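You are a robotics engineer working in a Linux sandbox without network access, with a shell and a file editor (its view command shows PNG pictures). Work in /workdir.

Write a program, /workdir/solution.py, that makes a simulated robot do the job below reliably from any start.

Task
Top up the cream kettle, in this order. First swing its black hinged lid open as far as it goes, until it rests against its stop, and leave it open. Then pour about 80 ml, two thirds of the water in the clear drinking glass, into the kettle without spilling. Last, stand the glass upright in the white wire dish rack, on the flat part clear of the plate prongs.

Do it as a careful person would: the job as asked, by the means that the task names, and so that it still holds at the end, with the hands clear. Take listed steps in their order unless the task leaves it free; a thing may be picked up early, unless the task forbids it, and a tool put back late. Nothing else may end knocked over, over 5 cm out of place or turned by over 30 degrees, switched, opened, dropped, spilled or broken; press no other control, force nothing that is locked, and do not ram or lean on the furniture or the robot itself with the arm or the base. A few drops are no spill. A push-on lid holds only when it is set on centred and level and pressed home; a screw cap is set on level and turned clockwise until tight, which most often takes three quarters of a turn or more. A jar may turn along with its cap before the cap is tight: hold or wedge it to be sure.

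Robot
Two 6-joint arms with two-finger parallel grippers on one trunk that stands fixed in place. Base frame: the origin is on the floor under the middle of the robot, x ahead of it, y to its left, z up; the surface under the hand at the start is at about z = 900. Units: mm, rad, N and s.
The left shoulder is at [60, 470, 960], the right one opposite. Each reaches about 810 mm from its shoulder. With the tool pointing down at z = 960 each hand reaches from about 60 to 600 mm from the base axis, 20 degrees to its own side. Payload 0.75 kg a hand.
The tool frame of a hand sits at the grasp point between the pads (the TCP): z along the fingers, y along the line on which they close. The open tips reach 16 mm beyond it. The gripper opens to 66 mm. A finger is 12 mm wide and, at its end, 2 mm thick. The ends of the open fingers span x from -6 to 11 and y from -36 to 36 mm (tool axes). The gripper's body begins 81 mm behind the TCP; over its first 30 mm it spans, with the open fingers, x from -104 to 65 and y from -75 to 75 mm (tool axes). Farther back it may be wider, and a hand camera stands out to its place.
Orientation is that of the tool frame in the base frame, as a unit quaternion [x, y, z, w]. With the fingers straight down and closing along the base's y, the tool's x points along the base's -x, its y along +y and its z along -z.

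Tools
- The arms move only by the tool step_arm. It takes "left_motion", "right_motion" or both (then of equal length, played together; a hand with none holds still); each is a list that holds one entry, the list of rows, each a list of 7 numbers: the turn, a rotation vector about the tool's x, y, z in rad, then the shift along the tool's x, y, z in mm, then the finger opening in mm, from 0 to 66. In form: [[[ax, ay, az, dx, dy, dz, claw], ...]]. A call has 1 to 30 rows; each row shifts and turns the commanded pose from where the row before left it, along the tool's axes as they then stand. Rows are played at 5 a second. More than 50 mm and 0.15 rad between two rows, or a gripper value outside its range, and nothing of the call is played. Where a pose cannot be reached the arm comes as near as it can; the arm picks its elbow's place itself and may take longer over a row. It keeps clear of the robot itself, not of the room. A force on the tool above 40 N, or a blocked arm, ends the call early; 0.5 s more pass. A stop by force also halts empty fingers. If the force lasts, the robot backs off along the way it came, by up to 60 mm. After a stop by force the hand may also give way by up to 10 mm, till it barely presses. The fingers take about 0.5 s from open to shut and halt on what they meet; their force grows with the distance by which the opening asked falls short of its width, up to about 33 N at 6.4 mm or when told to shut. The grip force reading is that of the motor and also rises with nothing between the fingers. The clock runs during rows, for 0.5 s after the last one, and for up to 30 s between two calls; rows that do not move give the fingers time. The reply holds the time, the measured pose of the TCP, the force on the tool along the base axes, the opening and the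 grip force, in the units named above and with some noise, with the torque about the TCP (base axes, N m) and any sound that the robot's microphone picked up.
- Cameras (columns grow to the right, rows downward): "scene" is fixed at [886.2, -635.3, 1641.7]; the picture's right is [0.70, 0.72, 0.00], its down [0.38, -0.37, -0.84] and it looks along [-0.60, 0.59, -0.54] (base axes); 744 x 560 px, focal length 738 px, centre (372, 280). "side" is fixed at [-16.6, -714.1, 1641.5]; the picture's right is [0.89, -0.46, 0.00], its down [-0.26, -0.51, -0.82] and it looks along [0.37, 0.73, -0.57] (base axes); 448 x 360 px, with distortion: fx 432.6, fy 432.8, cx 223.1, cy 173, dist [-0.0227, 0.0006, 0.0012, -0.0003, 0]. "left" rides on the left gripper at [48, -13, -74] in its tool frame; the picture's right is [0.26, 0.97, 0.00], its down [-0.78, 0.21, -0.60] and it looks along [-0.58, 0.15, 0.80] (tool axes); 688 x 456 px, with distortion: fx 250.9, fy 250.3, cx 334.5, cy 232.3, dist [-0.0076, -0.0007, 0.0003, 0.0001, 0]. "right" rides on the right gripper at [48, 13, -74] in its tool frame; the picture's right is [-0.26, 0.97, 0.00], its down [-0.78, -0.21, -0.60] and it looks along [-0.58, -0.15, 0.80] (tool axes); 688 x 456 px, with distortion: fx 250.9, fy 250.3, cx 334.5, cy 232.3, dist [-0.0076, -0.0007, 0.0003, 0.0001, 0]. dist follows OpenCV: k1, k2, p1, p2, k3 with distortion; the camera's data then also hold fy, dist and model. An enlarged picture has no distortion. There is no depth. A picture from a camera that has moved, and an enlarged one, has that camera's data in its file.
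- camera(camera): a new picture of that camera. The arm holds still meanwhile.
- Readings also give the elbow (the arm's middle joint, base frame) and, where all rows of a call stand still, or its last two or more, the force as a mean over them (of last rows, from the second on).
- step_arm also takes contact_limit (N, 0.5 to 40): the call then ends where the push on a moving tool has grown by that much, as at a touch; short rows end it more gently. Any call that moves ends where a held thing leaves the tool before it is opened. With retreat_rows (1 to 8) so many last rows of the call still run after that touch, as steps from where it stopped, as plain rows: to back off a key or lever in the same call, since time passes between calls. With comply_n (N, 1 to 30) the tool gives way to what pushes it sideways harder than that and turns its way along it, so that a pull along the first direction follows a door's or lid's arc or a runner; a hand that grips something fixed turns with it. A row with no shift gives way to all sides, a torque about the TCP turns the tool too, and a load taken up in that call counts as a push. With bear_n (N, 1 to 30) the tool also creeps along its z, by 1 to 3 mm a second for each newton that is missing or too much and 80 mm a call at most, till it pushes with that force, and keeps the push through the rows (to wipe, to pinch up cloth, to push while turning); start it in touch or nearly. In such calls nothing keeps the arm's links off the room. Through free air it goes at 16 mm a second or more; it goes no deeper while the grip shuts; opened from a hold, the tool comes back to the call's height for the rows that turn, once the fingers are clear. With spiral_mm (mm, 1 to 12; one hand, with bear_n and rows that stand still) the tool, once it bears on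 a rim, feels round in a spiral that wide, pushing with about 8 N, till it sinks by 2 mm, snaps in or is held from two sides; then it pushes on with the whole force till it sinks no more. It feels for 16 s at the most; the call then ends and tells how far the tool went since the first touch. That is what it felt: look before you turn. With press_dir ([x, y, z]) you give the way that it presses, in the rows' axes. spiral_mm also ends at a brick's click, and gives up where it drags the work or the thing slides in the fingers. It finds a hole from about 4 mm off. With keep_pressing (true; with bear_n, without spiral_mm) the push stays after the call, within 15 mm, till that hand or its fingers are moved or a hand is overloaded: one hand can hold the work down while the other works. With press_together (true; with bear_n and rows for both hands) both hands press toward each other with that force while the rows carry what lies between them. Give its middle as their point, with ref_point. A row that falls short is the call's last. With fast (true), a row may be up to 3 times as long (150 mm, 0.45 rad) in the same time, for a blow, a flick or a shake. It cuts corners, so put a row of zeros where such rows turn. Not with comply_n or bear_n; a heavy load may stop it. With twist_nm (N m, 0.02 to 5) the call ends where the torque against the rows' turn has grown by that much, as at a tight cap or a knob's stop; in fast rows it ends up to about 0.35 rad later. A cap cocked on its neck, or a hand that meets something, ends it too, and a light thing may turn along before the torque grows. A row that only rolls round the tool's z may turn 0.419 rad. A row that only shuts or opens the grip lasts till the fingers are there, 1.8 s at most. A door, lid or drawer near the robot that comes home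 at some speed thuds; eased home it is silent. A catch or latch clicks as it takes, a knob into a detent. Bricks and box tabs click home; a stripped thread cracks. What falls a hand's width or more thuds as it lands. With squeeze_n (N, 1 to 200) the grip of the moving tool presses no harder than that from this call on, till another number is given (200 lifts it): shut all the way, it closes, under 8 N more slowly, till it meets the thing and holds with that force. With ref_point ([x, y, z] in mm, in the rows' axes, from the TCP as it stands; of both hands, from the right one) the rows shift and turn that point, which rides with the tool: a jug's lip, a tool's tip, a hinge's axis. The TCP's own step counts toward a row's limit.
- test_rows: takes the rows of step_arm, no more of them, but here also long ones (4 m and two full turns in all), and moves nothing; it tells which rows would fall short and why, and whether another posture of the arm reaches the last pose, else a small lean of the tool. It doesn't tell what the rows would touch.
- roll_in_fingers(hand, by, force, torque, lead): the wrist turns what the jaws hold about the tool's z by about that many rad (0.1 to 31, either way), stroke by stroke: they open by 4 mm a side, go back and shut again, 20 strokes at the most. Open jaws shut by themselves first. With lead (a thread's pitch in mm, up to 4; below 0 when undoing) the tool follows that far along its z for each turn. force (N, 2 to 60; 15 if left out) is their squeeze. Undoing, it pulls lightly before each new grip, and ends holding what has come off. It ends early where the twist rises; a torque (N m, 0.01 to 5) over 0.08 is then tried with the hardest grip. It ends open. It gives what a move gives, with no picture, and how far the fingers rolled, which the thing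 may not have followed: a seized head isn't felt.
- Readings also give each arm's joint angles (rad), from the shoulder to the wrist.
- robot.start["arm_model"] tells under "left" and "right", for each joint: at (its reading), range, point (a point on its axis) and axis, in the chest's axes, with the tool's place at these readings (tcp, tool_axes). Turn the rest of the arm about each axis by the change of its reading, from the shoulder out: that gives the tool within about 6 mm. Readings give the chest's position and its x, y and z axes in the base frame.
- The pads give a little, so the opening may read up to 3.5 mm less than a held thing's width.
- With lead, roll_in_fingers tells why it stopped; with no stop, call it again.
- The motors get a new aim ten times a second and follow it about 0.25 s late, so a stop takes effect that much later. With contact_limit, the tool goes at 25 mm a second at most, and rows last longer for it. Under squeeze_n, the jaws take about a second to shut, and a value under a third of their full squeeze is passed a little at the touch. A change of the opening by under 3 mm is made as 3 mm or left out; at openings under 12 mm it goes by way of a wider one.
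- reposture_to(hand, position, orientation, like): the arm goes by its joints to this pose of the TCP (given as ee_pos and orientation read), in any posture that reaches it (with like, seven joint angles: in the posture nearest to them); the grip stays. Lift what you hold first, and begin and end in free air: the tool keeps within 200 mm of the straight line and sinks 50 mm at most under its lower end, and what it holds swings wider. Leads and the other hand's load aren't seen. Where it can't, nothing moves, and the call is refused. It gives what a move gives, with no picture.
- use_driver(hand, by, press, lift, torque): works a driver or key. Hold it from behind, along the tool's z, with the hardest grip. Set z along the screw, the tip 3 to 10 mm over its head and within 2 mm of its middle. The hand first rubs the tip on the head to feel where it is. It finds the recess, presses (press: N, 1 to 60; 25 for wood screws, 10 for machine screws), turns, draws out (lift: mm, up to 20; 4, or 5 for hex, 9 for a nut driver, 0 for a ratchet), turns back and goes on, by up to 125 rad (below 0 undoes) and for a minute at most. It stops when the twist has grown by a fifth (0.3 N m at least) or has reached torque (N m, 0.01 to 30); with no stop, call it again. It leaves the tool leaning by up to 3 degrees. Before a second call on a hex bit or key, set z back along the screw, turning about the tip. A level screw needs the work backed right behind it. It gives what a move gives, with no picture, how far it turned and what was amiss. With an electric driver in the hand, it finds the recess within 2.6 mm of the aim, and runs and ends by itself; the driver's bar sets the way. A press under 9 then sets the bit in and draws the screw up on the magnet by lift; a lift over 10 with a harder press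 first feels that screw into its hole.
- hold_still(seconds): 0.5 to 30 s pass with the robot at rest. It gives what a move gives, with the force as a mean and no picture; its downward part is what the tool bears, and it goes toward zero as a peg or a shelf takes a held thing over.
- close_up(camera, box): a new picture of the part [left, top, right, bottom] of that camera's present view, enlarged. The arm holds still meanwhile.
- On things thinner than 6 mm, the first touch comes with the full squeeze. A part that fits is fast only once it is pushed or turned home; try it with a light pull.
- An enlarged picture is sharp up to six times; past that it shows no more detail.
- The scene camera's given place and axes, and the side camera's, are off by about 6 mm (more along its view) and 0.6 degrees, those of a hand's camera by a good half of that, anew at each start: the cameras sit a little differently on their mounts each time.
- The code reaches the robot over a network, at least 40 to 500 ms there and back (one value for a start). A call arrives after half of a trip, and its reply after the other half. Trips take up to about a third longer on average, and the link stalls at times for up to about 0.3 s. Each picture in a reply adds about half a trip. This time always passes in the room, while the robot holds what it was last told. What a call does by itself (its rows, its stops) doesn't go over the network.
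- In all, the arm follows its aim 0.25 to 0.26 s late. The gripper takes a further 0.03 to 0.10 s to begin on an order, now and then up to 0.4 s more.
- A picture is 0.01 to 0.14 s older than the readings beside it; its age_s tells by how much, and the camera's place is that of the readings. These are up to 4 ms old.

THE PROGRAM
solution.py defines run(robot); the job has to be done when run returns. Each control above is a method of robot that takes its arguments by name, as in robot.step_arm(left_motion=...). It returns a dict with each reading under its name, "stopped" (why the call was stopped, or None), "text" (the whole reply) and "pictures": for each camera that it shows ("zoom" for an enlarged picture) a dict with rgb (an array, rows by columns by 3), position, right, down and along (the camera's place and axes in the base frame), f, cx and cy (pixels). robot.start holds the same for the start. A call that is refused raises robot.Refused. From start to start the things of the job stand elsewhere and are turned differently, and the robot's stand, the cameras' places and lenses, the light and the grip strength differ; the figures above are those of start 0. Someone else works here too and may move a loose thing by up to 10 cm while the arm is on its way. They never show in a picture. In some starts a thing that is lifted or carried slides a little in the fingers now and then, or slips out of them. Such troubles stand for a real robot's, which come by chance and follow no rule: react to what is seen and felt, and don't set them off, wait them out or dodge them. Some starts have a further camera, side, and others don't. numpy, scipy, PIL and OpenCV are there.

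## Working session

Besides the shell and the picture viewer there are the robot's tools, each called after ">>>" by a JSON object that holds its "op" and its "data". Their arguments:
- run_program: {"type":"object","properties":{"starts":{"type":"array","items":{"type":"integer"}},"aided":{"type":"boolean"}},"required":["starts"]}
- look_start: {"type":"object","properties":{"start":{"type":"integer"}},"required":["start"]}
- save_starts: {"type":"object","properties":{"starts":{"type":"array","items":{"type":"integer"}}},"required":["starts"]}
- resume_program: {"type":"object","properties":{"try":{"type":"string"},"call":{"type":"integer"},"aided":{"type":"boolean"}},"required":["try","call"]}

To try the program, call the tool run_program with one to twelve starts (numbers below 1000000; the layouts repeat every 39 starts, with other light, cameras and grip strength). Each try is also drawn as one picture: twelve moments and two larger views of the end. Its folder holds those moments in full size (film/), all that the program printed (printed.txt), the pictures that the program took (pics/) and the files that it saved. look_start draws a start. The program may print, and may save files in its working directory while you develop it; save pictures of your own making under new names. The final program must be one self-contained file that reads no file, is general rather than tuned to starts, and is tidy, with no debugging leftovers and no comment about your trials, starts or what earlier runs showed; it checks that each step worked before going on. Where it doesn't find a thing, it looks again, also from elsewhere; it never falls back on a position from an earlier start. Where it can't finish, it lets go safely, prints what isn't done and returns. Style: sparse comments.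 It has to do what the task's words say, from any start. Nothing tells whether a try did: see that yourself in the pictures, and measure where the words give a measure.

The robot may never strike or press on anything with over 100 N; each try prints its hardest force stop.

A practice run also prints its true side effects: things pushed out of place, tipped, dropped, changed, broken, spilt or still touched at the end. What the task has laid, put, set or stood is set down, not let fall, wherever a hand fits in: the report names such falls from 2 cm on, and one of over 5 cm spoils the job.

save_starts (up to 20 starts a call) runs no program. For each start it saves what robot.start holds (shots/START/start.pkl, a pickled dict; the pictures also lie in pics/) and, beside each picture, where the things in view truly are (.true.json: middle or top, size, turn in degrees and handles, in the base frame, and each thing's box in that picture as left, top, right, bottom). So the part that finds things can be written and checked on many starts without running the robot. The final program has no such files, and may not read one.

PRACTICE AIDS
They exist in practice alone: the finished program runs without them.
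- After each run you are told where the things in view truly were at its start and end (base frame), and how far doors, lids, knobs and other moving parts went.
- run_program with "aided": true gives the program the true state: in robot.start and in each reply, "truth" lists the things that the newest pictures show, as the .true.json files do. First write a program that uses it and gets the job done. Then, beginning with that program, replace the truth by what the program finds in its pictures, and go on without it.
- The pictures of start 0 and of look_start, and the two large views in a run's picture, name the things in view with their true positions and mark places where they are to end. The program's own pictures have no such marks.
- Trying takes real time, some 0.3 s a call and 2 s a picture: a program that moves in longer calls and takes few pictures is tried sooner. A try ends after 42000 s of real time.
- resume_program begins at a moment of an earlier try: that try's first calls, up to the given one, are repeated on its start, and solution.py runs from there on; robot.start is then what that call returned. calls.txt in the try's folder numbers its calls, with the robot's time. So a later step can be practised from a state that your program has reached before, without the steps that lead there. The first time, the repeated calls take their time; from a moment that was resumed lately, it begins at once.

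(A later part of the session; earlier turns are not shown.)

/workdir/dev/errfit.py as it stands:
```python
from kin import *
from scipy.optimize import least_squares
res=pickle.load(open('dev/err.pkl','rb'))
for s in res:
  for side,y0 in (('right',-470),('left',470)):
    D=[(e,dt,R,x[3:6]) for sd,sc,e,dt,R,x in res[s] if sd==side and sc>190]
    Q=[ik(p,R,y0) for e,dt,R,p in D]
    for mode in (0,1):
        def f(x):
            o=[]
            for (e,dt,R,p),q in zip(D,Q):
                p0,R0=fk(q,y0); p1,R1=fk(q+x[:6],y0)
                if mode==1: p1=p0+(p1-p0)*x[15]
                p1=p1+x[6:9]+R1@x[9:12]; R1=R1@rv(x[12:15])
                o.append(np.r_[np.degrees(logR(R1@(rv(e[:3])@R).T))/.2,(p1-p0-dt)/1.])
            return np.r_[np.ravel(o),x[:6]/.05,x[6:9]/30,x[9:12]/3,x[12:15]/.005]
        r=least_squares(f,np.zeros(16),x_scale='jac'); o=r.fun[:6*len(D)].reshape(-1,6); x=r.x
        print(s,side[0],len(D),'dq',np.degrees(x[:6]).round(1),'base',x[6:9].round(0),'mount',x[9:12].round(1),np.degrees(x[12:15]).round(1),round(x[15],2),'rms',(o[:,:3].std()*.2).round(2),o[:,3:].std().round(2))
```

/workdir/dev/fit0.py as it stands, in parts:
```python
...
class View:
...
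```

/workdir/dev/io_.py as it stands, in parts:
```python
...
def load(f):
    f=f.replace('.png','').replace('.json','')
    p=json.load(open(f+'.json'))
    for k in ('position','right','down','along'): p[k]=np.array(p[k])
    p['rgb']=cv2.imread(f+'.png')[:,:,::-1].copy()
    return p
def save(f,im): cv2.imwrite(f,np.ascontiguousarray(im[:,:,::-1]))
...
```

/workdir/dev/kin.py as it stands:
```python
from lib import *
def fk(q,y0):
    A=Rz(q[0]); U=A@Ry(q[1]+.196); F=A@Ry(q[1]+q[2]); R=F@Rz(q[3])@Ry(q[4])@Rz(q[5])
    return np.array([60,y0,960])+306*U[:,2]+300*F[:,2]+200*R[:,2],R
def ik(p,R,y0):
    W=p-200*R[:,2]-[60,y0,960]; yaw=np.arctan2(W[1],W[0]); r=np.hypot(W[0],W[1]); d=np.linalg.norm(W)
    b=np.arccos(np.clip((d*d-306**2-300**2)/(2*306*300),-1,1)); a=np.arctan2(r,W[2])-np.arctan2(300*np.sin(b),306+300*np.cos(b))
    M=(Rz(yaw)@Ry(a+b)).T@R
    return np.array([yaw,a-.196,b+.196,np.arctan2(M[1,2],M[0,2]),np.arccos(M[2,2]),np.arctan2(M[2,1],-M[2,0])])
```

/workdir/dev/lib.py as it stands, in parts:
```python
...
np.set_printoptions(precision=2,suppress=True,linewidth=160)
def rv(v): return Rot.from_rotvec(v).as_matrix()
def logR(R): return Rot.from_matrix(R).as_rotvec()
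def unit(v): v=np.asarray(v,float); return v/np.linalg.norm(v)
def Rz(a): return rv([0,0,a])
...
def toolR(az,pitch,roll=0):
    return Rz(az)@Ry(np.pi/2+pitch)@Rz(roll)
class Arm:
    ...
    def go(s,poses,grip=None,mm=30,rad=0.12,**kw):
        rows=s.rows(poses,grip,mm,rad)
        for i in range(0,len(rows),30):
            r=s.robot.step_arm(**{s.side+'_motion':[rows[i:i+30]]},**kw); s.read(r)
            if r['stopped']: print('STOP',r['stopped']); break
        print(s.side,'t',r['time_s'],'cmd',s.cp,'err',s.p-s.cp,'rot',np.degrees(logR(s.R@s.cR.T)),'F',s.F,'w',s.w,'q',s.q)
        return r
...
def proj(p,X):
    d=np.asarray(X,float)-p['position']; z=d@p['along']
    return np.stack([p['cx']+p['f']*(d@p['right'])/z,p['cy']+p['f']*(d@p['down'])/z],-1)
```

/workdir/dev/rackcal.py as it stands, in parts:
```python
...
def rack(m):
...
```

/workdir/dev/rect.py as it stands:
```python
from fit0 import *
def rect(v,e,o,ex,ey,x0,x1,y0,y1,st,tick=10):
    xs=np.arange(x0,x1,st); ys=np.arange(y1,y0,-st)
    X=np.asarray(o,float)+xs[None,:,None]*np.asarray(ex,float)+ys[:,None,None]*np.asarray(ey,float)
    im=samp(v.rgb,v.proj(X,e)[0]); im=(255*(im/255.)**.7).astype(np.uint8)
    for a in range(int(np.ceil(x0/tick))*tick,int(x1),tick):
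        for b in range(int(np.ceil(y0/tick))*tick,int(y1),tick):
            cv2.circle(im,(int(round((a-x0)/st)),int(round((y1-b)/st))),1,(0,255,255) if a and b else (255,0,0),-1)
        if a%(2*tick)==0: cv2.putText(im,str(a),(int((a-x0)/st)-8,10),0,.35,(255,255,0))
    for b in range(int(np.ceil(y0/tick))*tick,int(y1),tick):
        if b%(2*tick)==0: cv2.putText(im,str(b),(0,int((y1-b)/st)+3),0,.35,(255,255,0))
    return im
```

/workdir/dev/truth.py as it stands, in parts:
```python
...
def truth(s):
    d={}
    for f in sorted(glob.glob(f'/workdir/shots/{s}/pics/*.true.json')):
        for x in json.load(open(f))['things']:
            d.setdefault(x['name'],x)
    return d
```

```bash
cd /workdir
cat > dev/e3.py <<'E'
def run(robot):
    sc=robot.start['pictures']['scene']
    L=Arm(robot,'left'); log=[]; pics=[]
    def go(A,*a,**k):
        r=A.go(*a,**k); log.append((A.side,A.cp,A.cR,{k:v for k,v in r.items() if k not in('pictures','truth')})); return r
    P=np.array([520,230,1180.]); d=unit(P-sc['position'])
    z=unit(np.cross(d,[0,0,1])); z=unit(z*np.cos(.5)+np.cross(d,z)*np.sin(.5)*np.sign(-np.cross(d,z)[2]))
    for nm,y in (('y',d),('x',np.cross(z,d))):
        R=np.c_[np.cross(y,z),y,z]
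        if R[2,0]>0 and nm=='y': R=R@Rz(np.pi)
        if R[1,1]<0 and nm=='x': R=R@Rz(np.pi)
        go(L,[(P,R)])
        u=proj(sc,P-100*z); r=robot.close_up(camera='scene',box=[int(u[0]-140),int(max(0,u[1]-105)),int(u[0]+140),int(max(0,u[1]-105)+210)])
        pics.append((nm,L.p,L.R,r['pictures']['zoom']))
    go(L,[(np.array([480,330,1200.]),toolR(-.3,np.radians(45)))])
    Rr=Arm(robot,'right'); go(Rr,[(np.array([450,-300,1250.]),toolR(.4,np.radians(40)))])
    for w in (66,55,40,24,0,66):
        for A in (L,Rr):
            go(A,[(A.cp,A.cR)]*3,grip=w); pics.append((A.side,A.w,None,robot.camera(camera=A.side)['pictures'][A.side]))
    # friction study, crossing of the wrist's straight posture
    az=-.2; d=np.array([np.cos(az),np.sin(az),0]); S=np.array([60,470,0])
    for r_,z_,p_ in ((380,1100,40),(380,1040,30),(380,1000,20),(380,1003,20),(380,1006,20),(380,1009,20),(380,1012,20),(380,1015,20),(380,1030,20),(380,1200,20),(480,1200,20),(380,1100,20),(380,1100,45)):
        go(L,[(S+r_*d+[0,0,z_],toolR(az,np.radians(p_)))])
    for k in (1,1,1,1,1,-1,-1,-1,-1,-1,-1,10,-10):
        go(L,[(L.cp+k*L.cR[:,1],L.cR)])
    r=L.go([(L.cp+[0,0,-60],L.cR)],contact_limit=3); print(r['text'])
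    print(robot.test_rows(left_motion=[[[0,0,0,0,0,600,66]]])['text'])
    pickle.dump((log,pics),open('log.pkl','wb'))
E
sed -i "s/^        print(s.side,'t'/        if VERB: print(s.side,'t'/; s/^def rv(v)/VERB=False\ndef rv(v)/" dev/lib.py; cat dev/lib.py dev/e3.py > solution.py
```

```text
(no output)
```

>>> {"op": "run_program", "data": {"starts": [7], "aided": true}}

```text
start 7: the program ran to its end; ended at 58 s after 58 calls; force stops 0; side effects: kettle lid was not taken as far as it goes; picture: runs/005_start7/film.png
truly, at the start (base frame, mm): kettle lid middle [378.0, -55.0, 1099.0], turned to -0.0 degrees (shut 0.0, open 82.0); drinking glass middle [367.0, 320.0, 956.0], turned 115.0 degrees; kettle middle [351.0, -46.0, 998.0], turned 164.0 degrees; rack top [595.0, 310.0, 928.0], turned -90.0 degrees; sponge middle [450.0, 605.0, 916.0]; dishwasher tablet middle [567.0, -432.0, 911.0], turned -86.0 degrees; dishwasher tablet middle [570.0, -470.0, 911.0], turned -83.0 degrees; tablet dish middle [570.0, -470.0, 917.0], turned -86.0 degrees; dishwasher tablet middle [573.0, -508.0, 911.0], turned -80.0 degrees; steel scourer middle [563.0, 606.0, 915.0]; mug middle [565.0, -325.0, 947.0], turned -130.0 degrees; dishwasher program dial middle [255.0, 340.0, 777.0], turned to 0.0 degrees (shut 0.0, open 240.0); washing-up liquid middle [665.0, 605.0, 1012.0], turned -15.0 degrees; carrot end middle [615.0, -665.0, 914.0], turned -80.0 degrees; carrot end middle [595.0, -700.0, 918.0], turned 50.0 degrees
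truly, at the end (base frame, mm): kettle lid middle [378.0, -55.0, 1099.0], turned to -0.0 degrees (shut 0.0, open 82.0); drinking glass middle [369.0, 315.0, 956.0], turned 116.0 degrees; kettle middle [351.0, -46.0, 998.0], turned 164.0 degrees; rack top [595.0, 310.0, 928.0], turned -90.0 degrees; sponge middle [450.0, 605.0, 916.0]; dish rack middle [678.0, 310.0, 966.0], turned -90.0 degrees; steel scourer middle [563.0, 606.0, 915.0]; drip tray middle [678.0, 310.0, 906.0], turned -90.0 degrees; mug middle [565.0, -325.0, 947.0], turned -130.0 degrees; washing-up liquid middle [665.0, 605.0, 1012.0], turned -15.0 degrees; dishwasher program dial middle [255.0, 340.0, 777.0], turned to 0.0 degrees (shut 0.0, open 240.0); dishwasher tablet middle [567.0, -432.0, 911.0], turned -86.0 degrees; kettle switch middle [354.0, 53.0, 922.0], turned to -0.0 degrees (shut 0.0, open 14.0); dishwasher tablet middle [570.0, -470.0, 911.0], turned -83.0 degrees; tablet dish middle [570.0, -470.0, 917.0], turned -86.0 degrees; dishwasher tablet middle [573.0, -508.0, 911.0], turned -80.0 degrees
truly, parts that move: kettle lid turns from 0 (shut) to 82 (open) degrees: -0 at the start, -0 to -0 on the way, -0 at the end; dishwasher program dial turns from 0 (shut) to 240 (open) degrees: 0 at the start, 0 to 0 on the way, 0 at the end; kettle switch turns from 0 (shut) to 14 (open) degrees: -0 at the start, -0 to -0 on the way, -0 at the end
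STOP stopped in row 1 (left hand): the force on the tool changed by as much as was asked; the commanded pose now lies on the row's line, as far along as the tool got
time_s: 57.6
left_ee_pos: [429.8, 394.0, 1099.5]
left_orientation: [0.092, 0.92, -0.037, 0.379]
left_wrist_force: [-6.5, 2.6, -7.0]
left_moment: [-0.11, -0.24, -0.01]
left_gripper_width: 65.9
left_finger_force: 0.2
left_joint angles: [0.206, -0.401, 0.0, 2.032, -0.01, 0.733, 0.01]
left_elbow: [-0.9, 483.0, 1259.0]
right_ee_pos: [448.3, -298.9, 1248.8]
right_orientation: [-0.182, 0.89, 0.081, 0.409]
right_wrist_force: [-6.2, -3.6, -9.8]
right_moment: [0.18, -0.27, -0.01]
right_gripper_width: 65.9
right_finger_force: 0.1
right_joint angles: [0.424, -0.211, 0.0, 1.396, -0.024, 1.098, 0.021]
right_elbow: [55.9, -472.0, 1266.1]
left joints allow a turn about the tool's z of: [2.967, -2.967]
chest position: [0.0, 0.2, 960.0]
chest axes: [[1.0, 0.0, 0.0], [0.0, 1.0, 0.0], [0.0, 0.0, 1.0]]
stopped in row 1 (left hand): the force on the tool changed by as much as was asked; the commanded pose now lies on the row's line, as far along as the tool got
left hand would fall short: row 1 (row 1: joint 2 at its end (1 is at the shoulder); short by 114.0 mm and 0.0 rad; no clear posture reaches the last pose from here)
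```

```bash
cd /workdir; python3 - <<'E'
import sys; sys.path.insert(0,'dev')
from rect import *
from kin import *
log,pics=pickle.load(open('runs/005_start7/log.pkl','rb'))
def myq(side,r):
    q=np.array(r[side+'_joint angles'])[[0,1,3,4,5,6]]
    return q*([-1,1,1,-1,1,-1] if side=='left' else 1)
prev=None
for side,cp,cR,r in log[:3]+log[15:]:
    if side!='left': continue
    q=myq(side,r); qc=ik(cp,cR,470)
    if q[4]<0: qc=qc*[1,1,1,1,-1,1]+[0,0,0,-np.pi*np.sign(qc[3]),0,-np.pi*np.sign(qc[5])]
    p,R=fk(q,470)
    print('dqc',np.degrees(qc-prev).round(1) if prev is not None else '','lag',np.degrees(qc-q).round(2),'q45',q[3:5],'fk',(p-r['left_ee_pos']).round(1),'e',(r['left_ee_pos']-cp).round(1)); prev=qc
E=pickle.load(open('dev/sceneE.pkl','rb'))[7]
dq=np.radians([-1.4,0,-.2,4.1,-1.7,2.7]); ims=[]
for (nm,p,R,pic),lg in zip(pics[:2],log):
    p,R=fk(myq('left',lg[3])+dq,470); p=p+[-6,-2,-3]
    ims.append(rect(View(pic),E,p,R[:,2],-R[:,0] if nm=='y' else R[:,1],-260,40,-110,130,.4))
save('dev/v.png',np.hstack(ims))
E
```

```text
dqc  lag [ 0.08  0.41 -0.49  0.35 -0.9  -0.21] q45 [0.54 0.52] fk [ 0.1 -0.7  0.1] e [-3.1  2.9 -3.1]
dqc [ 0.  0.  0. -0.  0. 90.] lag [ 0.25  0.12 -0.09 -0.63 -0.5   0.35] q45 [0.55 0.51] fk [-0.2 -0.4  0.1] e [-1.1  0.6 -0.5]
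dqc [ 14.   -5.7  -9.  -29.6  30.9 -23.7] lag [ 0.4  -1.49 -0.52 -0.39  0.15 -0.28] q45 [0.03 1.04] fk [-0.2 -0.5 -0.1] e [  5.   -3.3 -15. ]
dqc [  7.6 -15.6  35.8  -1.5 -25.2   2.1] lag [ 0.23 -1.43  0.81 -0.   -0.94 -0.29] q45 [-0.    0.62] fk [-0.2 -0.  -0.3] e [ 3.4 -2.2 -5.3]
dqc [ -0.    0.5  17.1   0.  -27.7  -0. ] lag [ 0.11 -0.25  0.45 -1.6  -0.29  1.32] q45 [0.03 0.12] fk [0.3 0.3 0.6] e [ 1.2 -0.7  0.4]
dqc [ -0.    6.4  11.1  -0.  -27.5   0. ] lag [-0.34  2.    1.14 -0.57  0.12  2.69] q45 [ 0.01 -0.36] fk [ 0.4 -0.1 -0.4] e [ 3.2  1.  22.5]
dqc [ 0.  -0.5 -0.3  0.   0.8  0. ] lag [0.23 1.46 0.66 0.17 1.07 3.32] q45 [-0.   -0.36] fk [ 0.1 -0.1 -0.5] e [ 2.4 -1.7 18.7]
dqc [ 0.  -0.5 -0.3  0.   0.8  0. ] lag [0.23 0.94 0.76 0.97 1.1  2.58] q45 [-0.02 -0.35] fk [ 0.4 -0.4 -0.2] e [ 3.1 -0.7 15.7]
dqc [ 0.  -0.5 -0.3  0.   0.8  0. ] lag [0.11 0.78 0.55 0.92 1.01 2.58] q45 [-0.02 -0.34] fk [0.3 0.4 0.4] e [ 2.5 -0.7 12.2]
dqc [ 0.  -0.5 -0.3  0.   0.8  0. ] lag [0.11 0.45 0.4  0.57 0.86 2.29] q45 [-0.01 -0.32] fk [ 0.2 -0.1 -0.2] e [ 2.  -0.5  9. ]
dqc [ 0.  -0.5 -0.3  0.   0.8  0. ] lag [0.06 0.19 0.31 0.17 0.75 2.01] q45 [-0.  -0.3] fk [-0.2 -0.3  0.2] e [ 2.1 -0.3  5.9]
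dqc [ 0.  -2.2 -1.7 -0.   4.   0. ] lag [ 0.06 -1.2  -0.45  0.17  0.44 -0.29] q45 [-0.   -0.23] fk [ 0.2 -0.2 -0.3] e [-0.2 -0.  -9.7]
dqc [  0.   -9.  -27.7   0.   36.7   0. ] lag [ 0.06 -0.84 -0.92  0.    0.38 -0.29] q45 [-0.    0.41] fk [ 0.3 -0.3 -0.4] e [  2.6  -0.7 -11.8]
dqc [  0.   19.  -15.3  -0.   -3.7   0. ] lag [ 0.06  0.58 -0.78 -0.17 -0.32 -0.17] q45 [0.   0.36] fk [ 0.3  0.1 -0.2] e [-4.   0.4 -2.7]
dqc [ -0.  -16.9  33.2   0.  -16.3  -0. ] lag [ 0.23 -1.14  0.6  -2.29 -0.44  1.89] q45 [0.04 0.08] fk [0.4 0.3 0. ] e [ 3.2 -1.9 -4.1]
dqc [  0.    6.9 -19.2  -0.   37.3   0. ] lag [ 0.23  0.91 -1.05 -0.92  0.68  0.57] q45 [0.02 0.71] fk [-0.1 -0.1 -0.3] e [-3.2  1.4 -0.2]
dqc [ 0.2  0.  -0.  -0.3  0.   0.4] lag [ 0.3   0.5  -0.48 -0.43 -0.01  0.48] q45 [0.   0.72] fk [ 0.3 -0.2 -0.3] e [-3.  -0.3 -0.1]
dqc [ 0.2  0.  -0.  -0.3  0.   0.4] lag [ 0.31  0.51 -0.48 -0.51 -0.01  0.55] q45 [-0.    0.72] fk [-0.   0.  -0.2] e [-2.7 -0.4 -0.2]
dqc [ 0.2  0.  -0.  -0.3  0.   0.4] lag [ 0.38  0.39 -0.37 -0.6  -0.01  0.57] q45 [-0.    0.72] fk [ 0.4 -0.2 -0.2] e [-2.6 -0.5 -0.1]
dqc [ 0.2  0.  -0.  -0.3  0.   0.4] lag [ 0.39  0.4  -0.37 -0.51 -0.    0.53] q45 [-0.01  0.72] fk [-0.  -0.3 -0.3] e [-2.2 -0.7  0. ]
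dqc [ 0.2  0.  -0.  -0.3  0.   0.4] lag [ 0.23  0.4  -0.38 -0.36  0.    0.32] q45 [-0.02  0.72] fk [ 0.1  0.  -0.3] e [-2.2 -0.3  0. ]
dqc [-0.2 -0.   0.   0.3 -0.  -0.4] lag [-0.01  0.4  -0.26 -0.11 -0.   -0.04] q45 [-0.02  0.72] fk [ 0.3 -0.1  0.4] e [-1.9  0.8  0.2]
dqc [-0.2 -0.   0.   0.3 -0.  -0.4] lag [-0.02  0.39 -0.26 -0.2  -0.01 -0.  ] q45 [-0.01  0.72] fk [0.2 0.1 0.2] e [-1.7  0.9  0.4]
dqc [-0.2 -0.   0.   0.3 -0.  -0.4] lag [ 0.02  0.39 -0.25 -0.23 -0.12  0.04] q45 [-0.01  0.73] fk [ 0.1 -0.2 -0.3] e [-1.9  0.9  0.6]
dqc [-0.2 -0.   0.   0.3 -0.  -0.4] lag [-0.05  0.28 -0.2  -0.26 -0.13  0.08] q45 [-0.    0.73] fk [ 0.3  0.3 -0.2] e [-1.6  0.9  0.2]
dqc [-0.2 -0.   0.   0.3 -0.  -0.4] lag [-0.06  0.28 -0.2  -0.17 -0.13 -0.  ] q45 [0.   0.73] fk [ 0.1  0.1 -0.5] e [-1.4  1.   0.5]
dqc [-0.2  0.  -0.   0.3  0.  -0.4] lag [-0.01  0.28 -0.2  -0.26 -0.01  0.04] q45 [0.01 0.72] fk [ 0.6  0.  -0.1] e [-1.7  0.9  0.4]
dqc [ 2.4  0.  -0.  -2.6  0.   3.6] lag [ 0.38  0.31 -0.22 -0.59 -0.09  0.73] q45 [-0.03  0.73] fk [-0.1  0.5 -0.2] e [-1.7 -1.4  0.3]
dqc [-2.4 -0.   0.   2.6 -0.  -3.6] lag [-0.13  0.28 -0.2  -0.14 -0.13 -0.08] q45 [0.01 0.73] fk [ 0.2  0.3 -0.6] e [-1.4  1.2  0.6]
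```

View /workdir/dev/v.png

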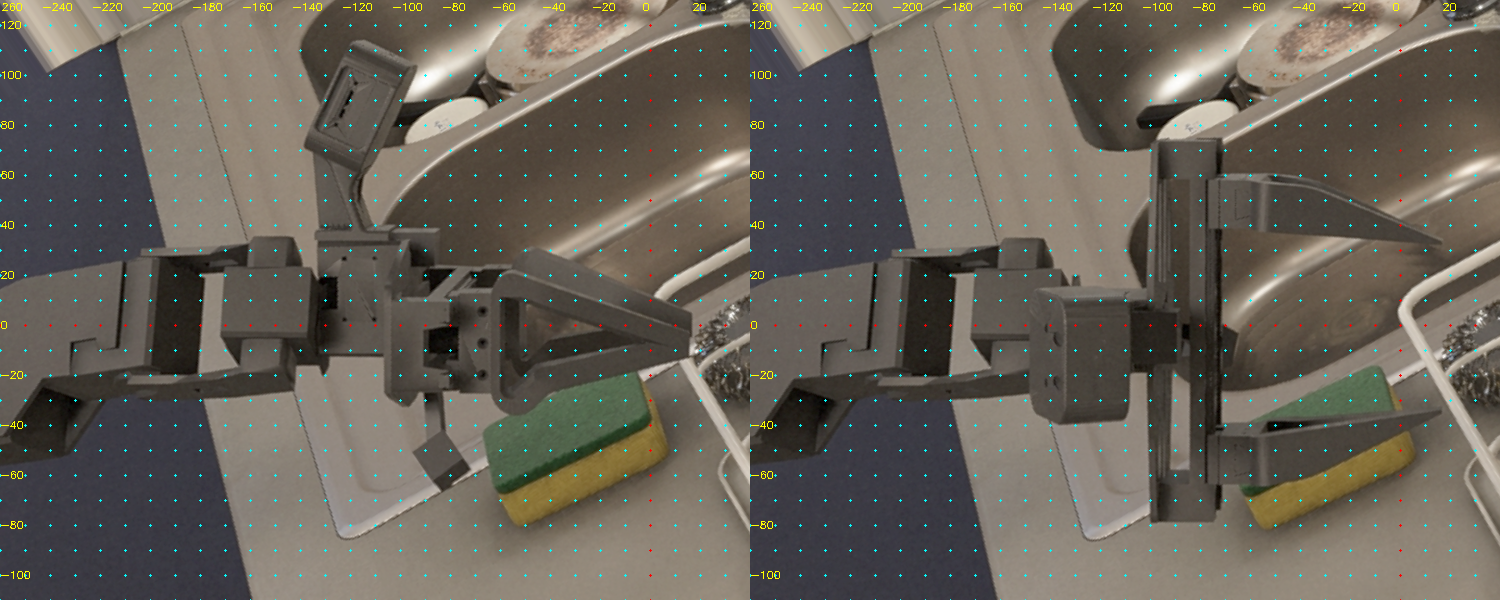

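```bash
cd /workdir
python3 - <<'E'
import sys; sys.path.insert(0,'dev')
from rect import *
from kin import *
E=pickle.load(open('dev/sceneE.pkl','rb'))
ims=[]
for s in (7,12):
    v=View(load(f'runs/004_start{s}/pics/003_zoom')); o=np.array(truth(s)['drinking glass']['centre']); o[2]=900
    d=unit((o-v.C)*[1,1,0]); ims.append(rect(v,E[s],o,np.cross(d,[0,0,1]),[0,0,1],-45,45,-30,140,.25))
log,pics=pickle.load(open('runs/005_start7/log.pkl','rb'))
f=[cv2.resize(p[3]['rgb'],None,fx=.75,fy=.75) for p in pics[2:] ]
a=np.vstack([np.hstack([f[0],f[6]]),np.hstack([f[1],f[9]])])[:680]
save('dev/v.png',np.hstack(ims+[(255*(a/255)**.6).astype(np.uint8)]))
print([p[1] for p in pics[2:]])
E
```

```text
[65.9, 65.9, 55.0, 55.0, 40.2, 40.2, 24.2, 24.2, 0.0, 0.0, 65.9, 65.9]
```

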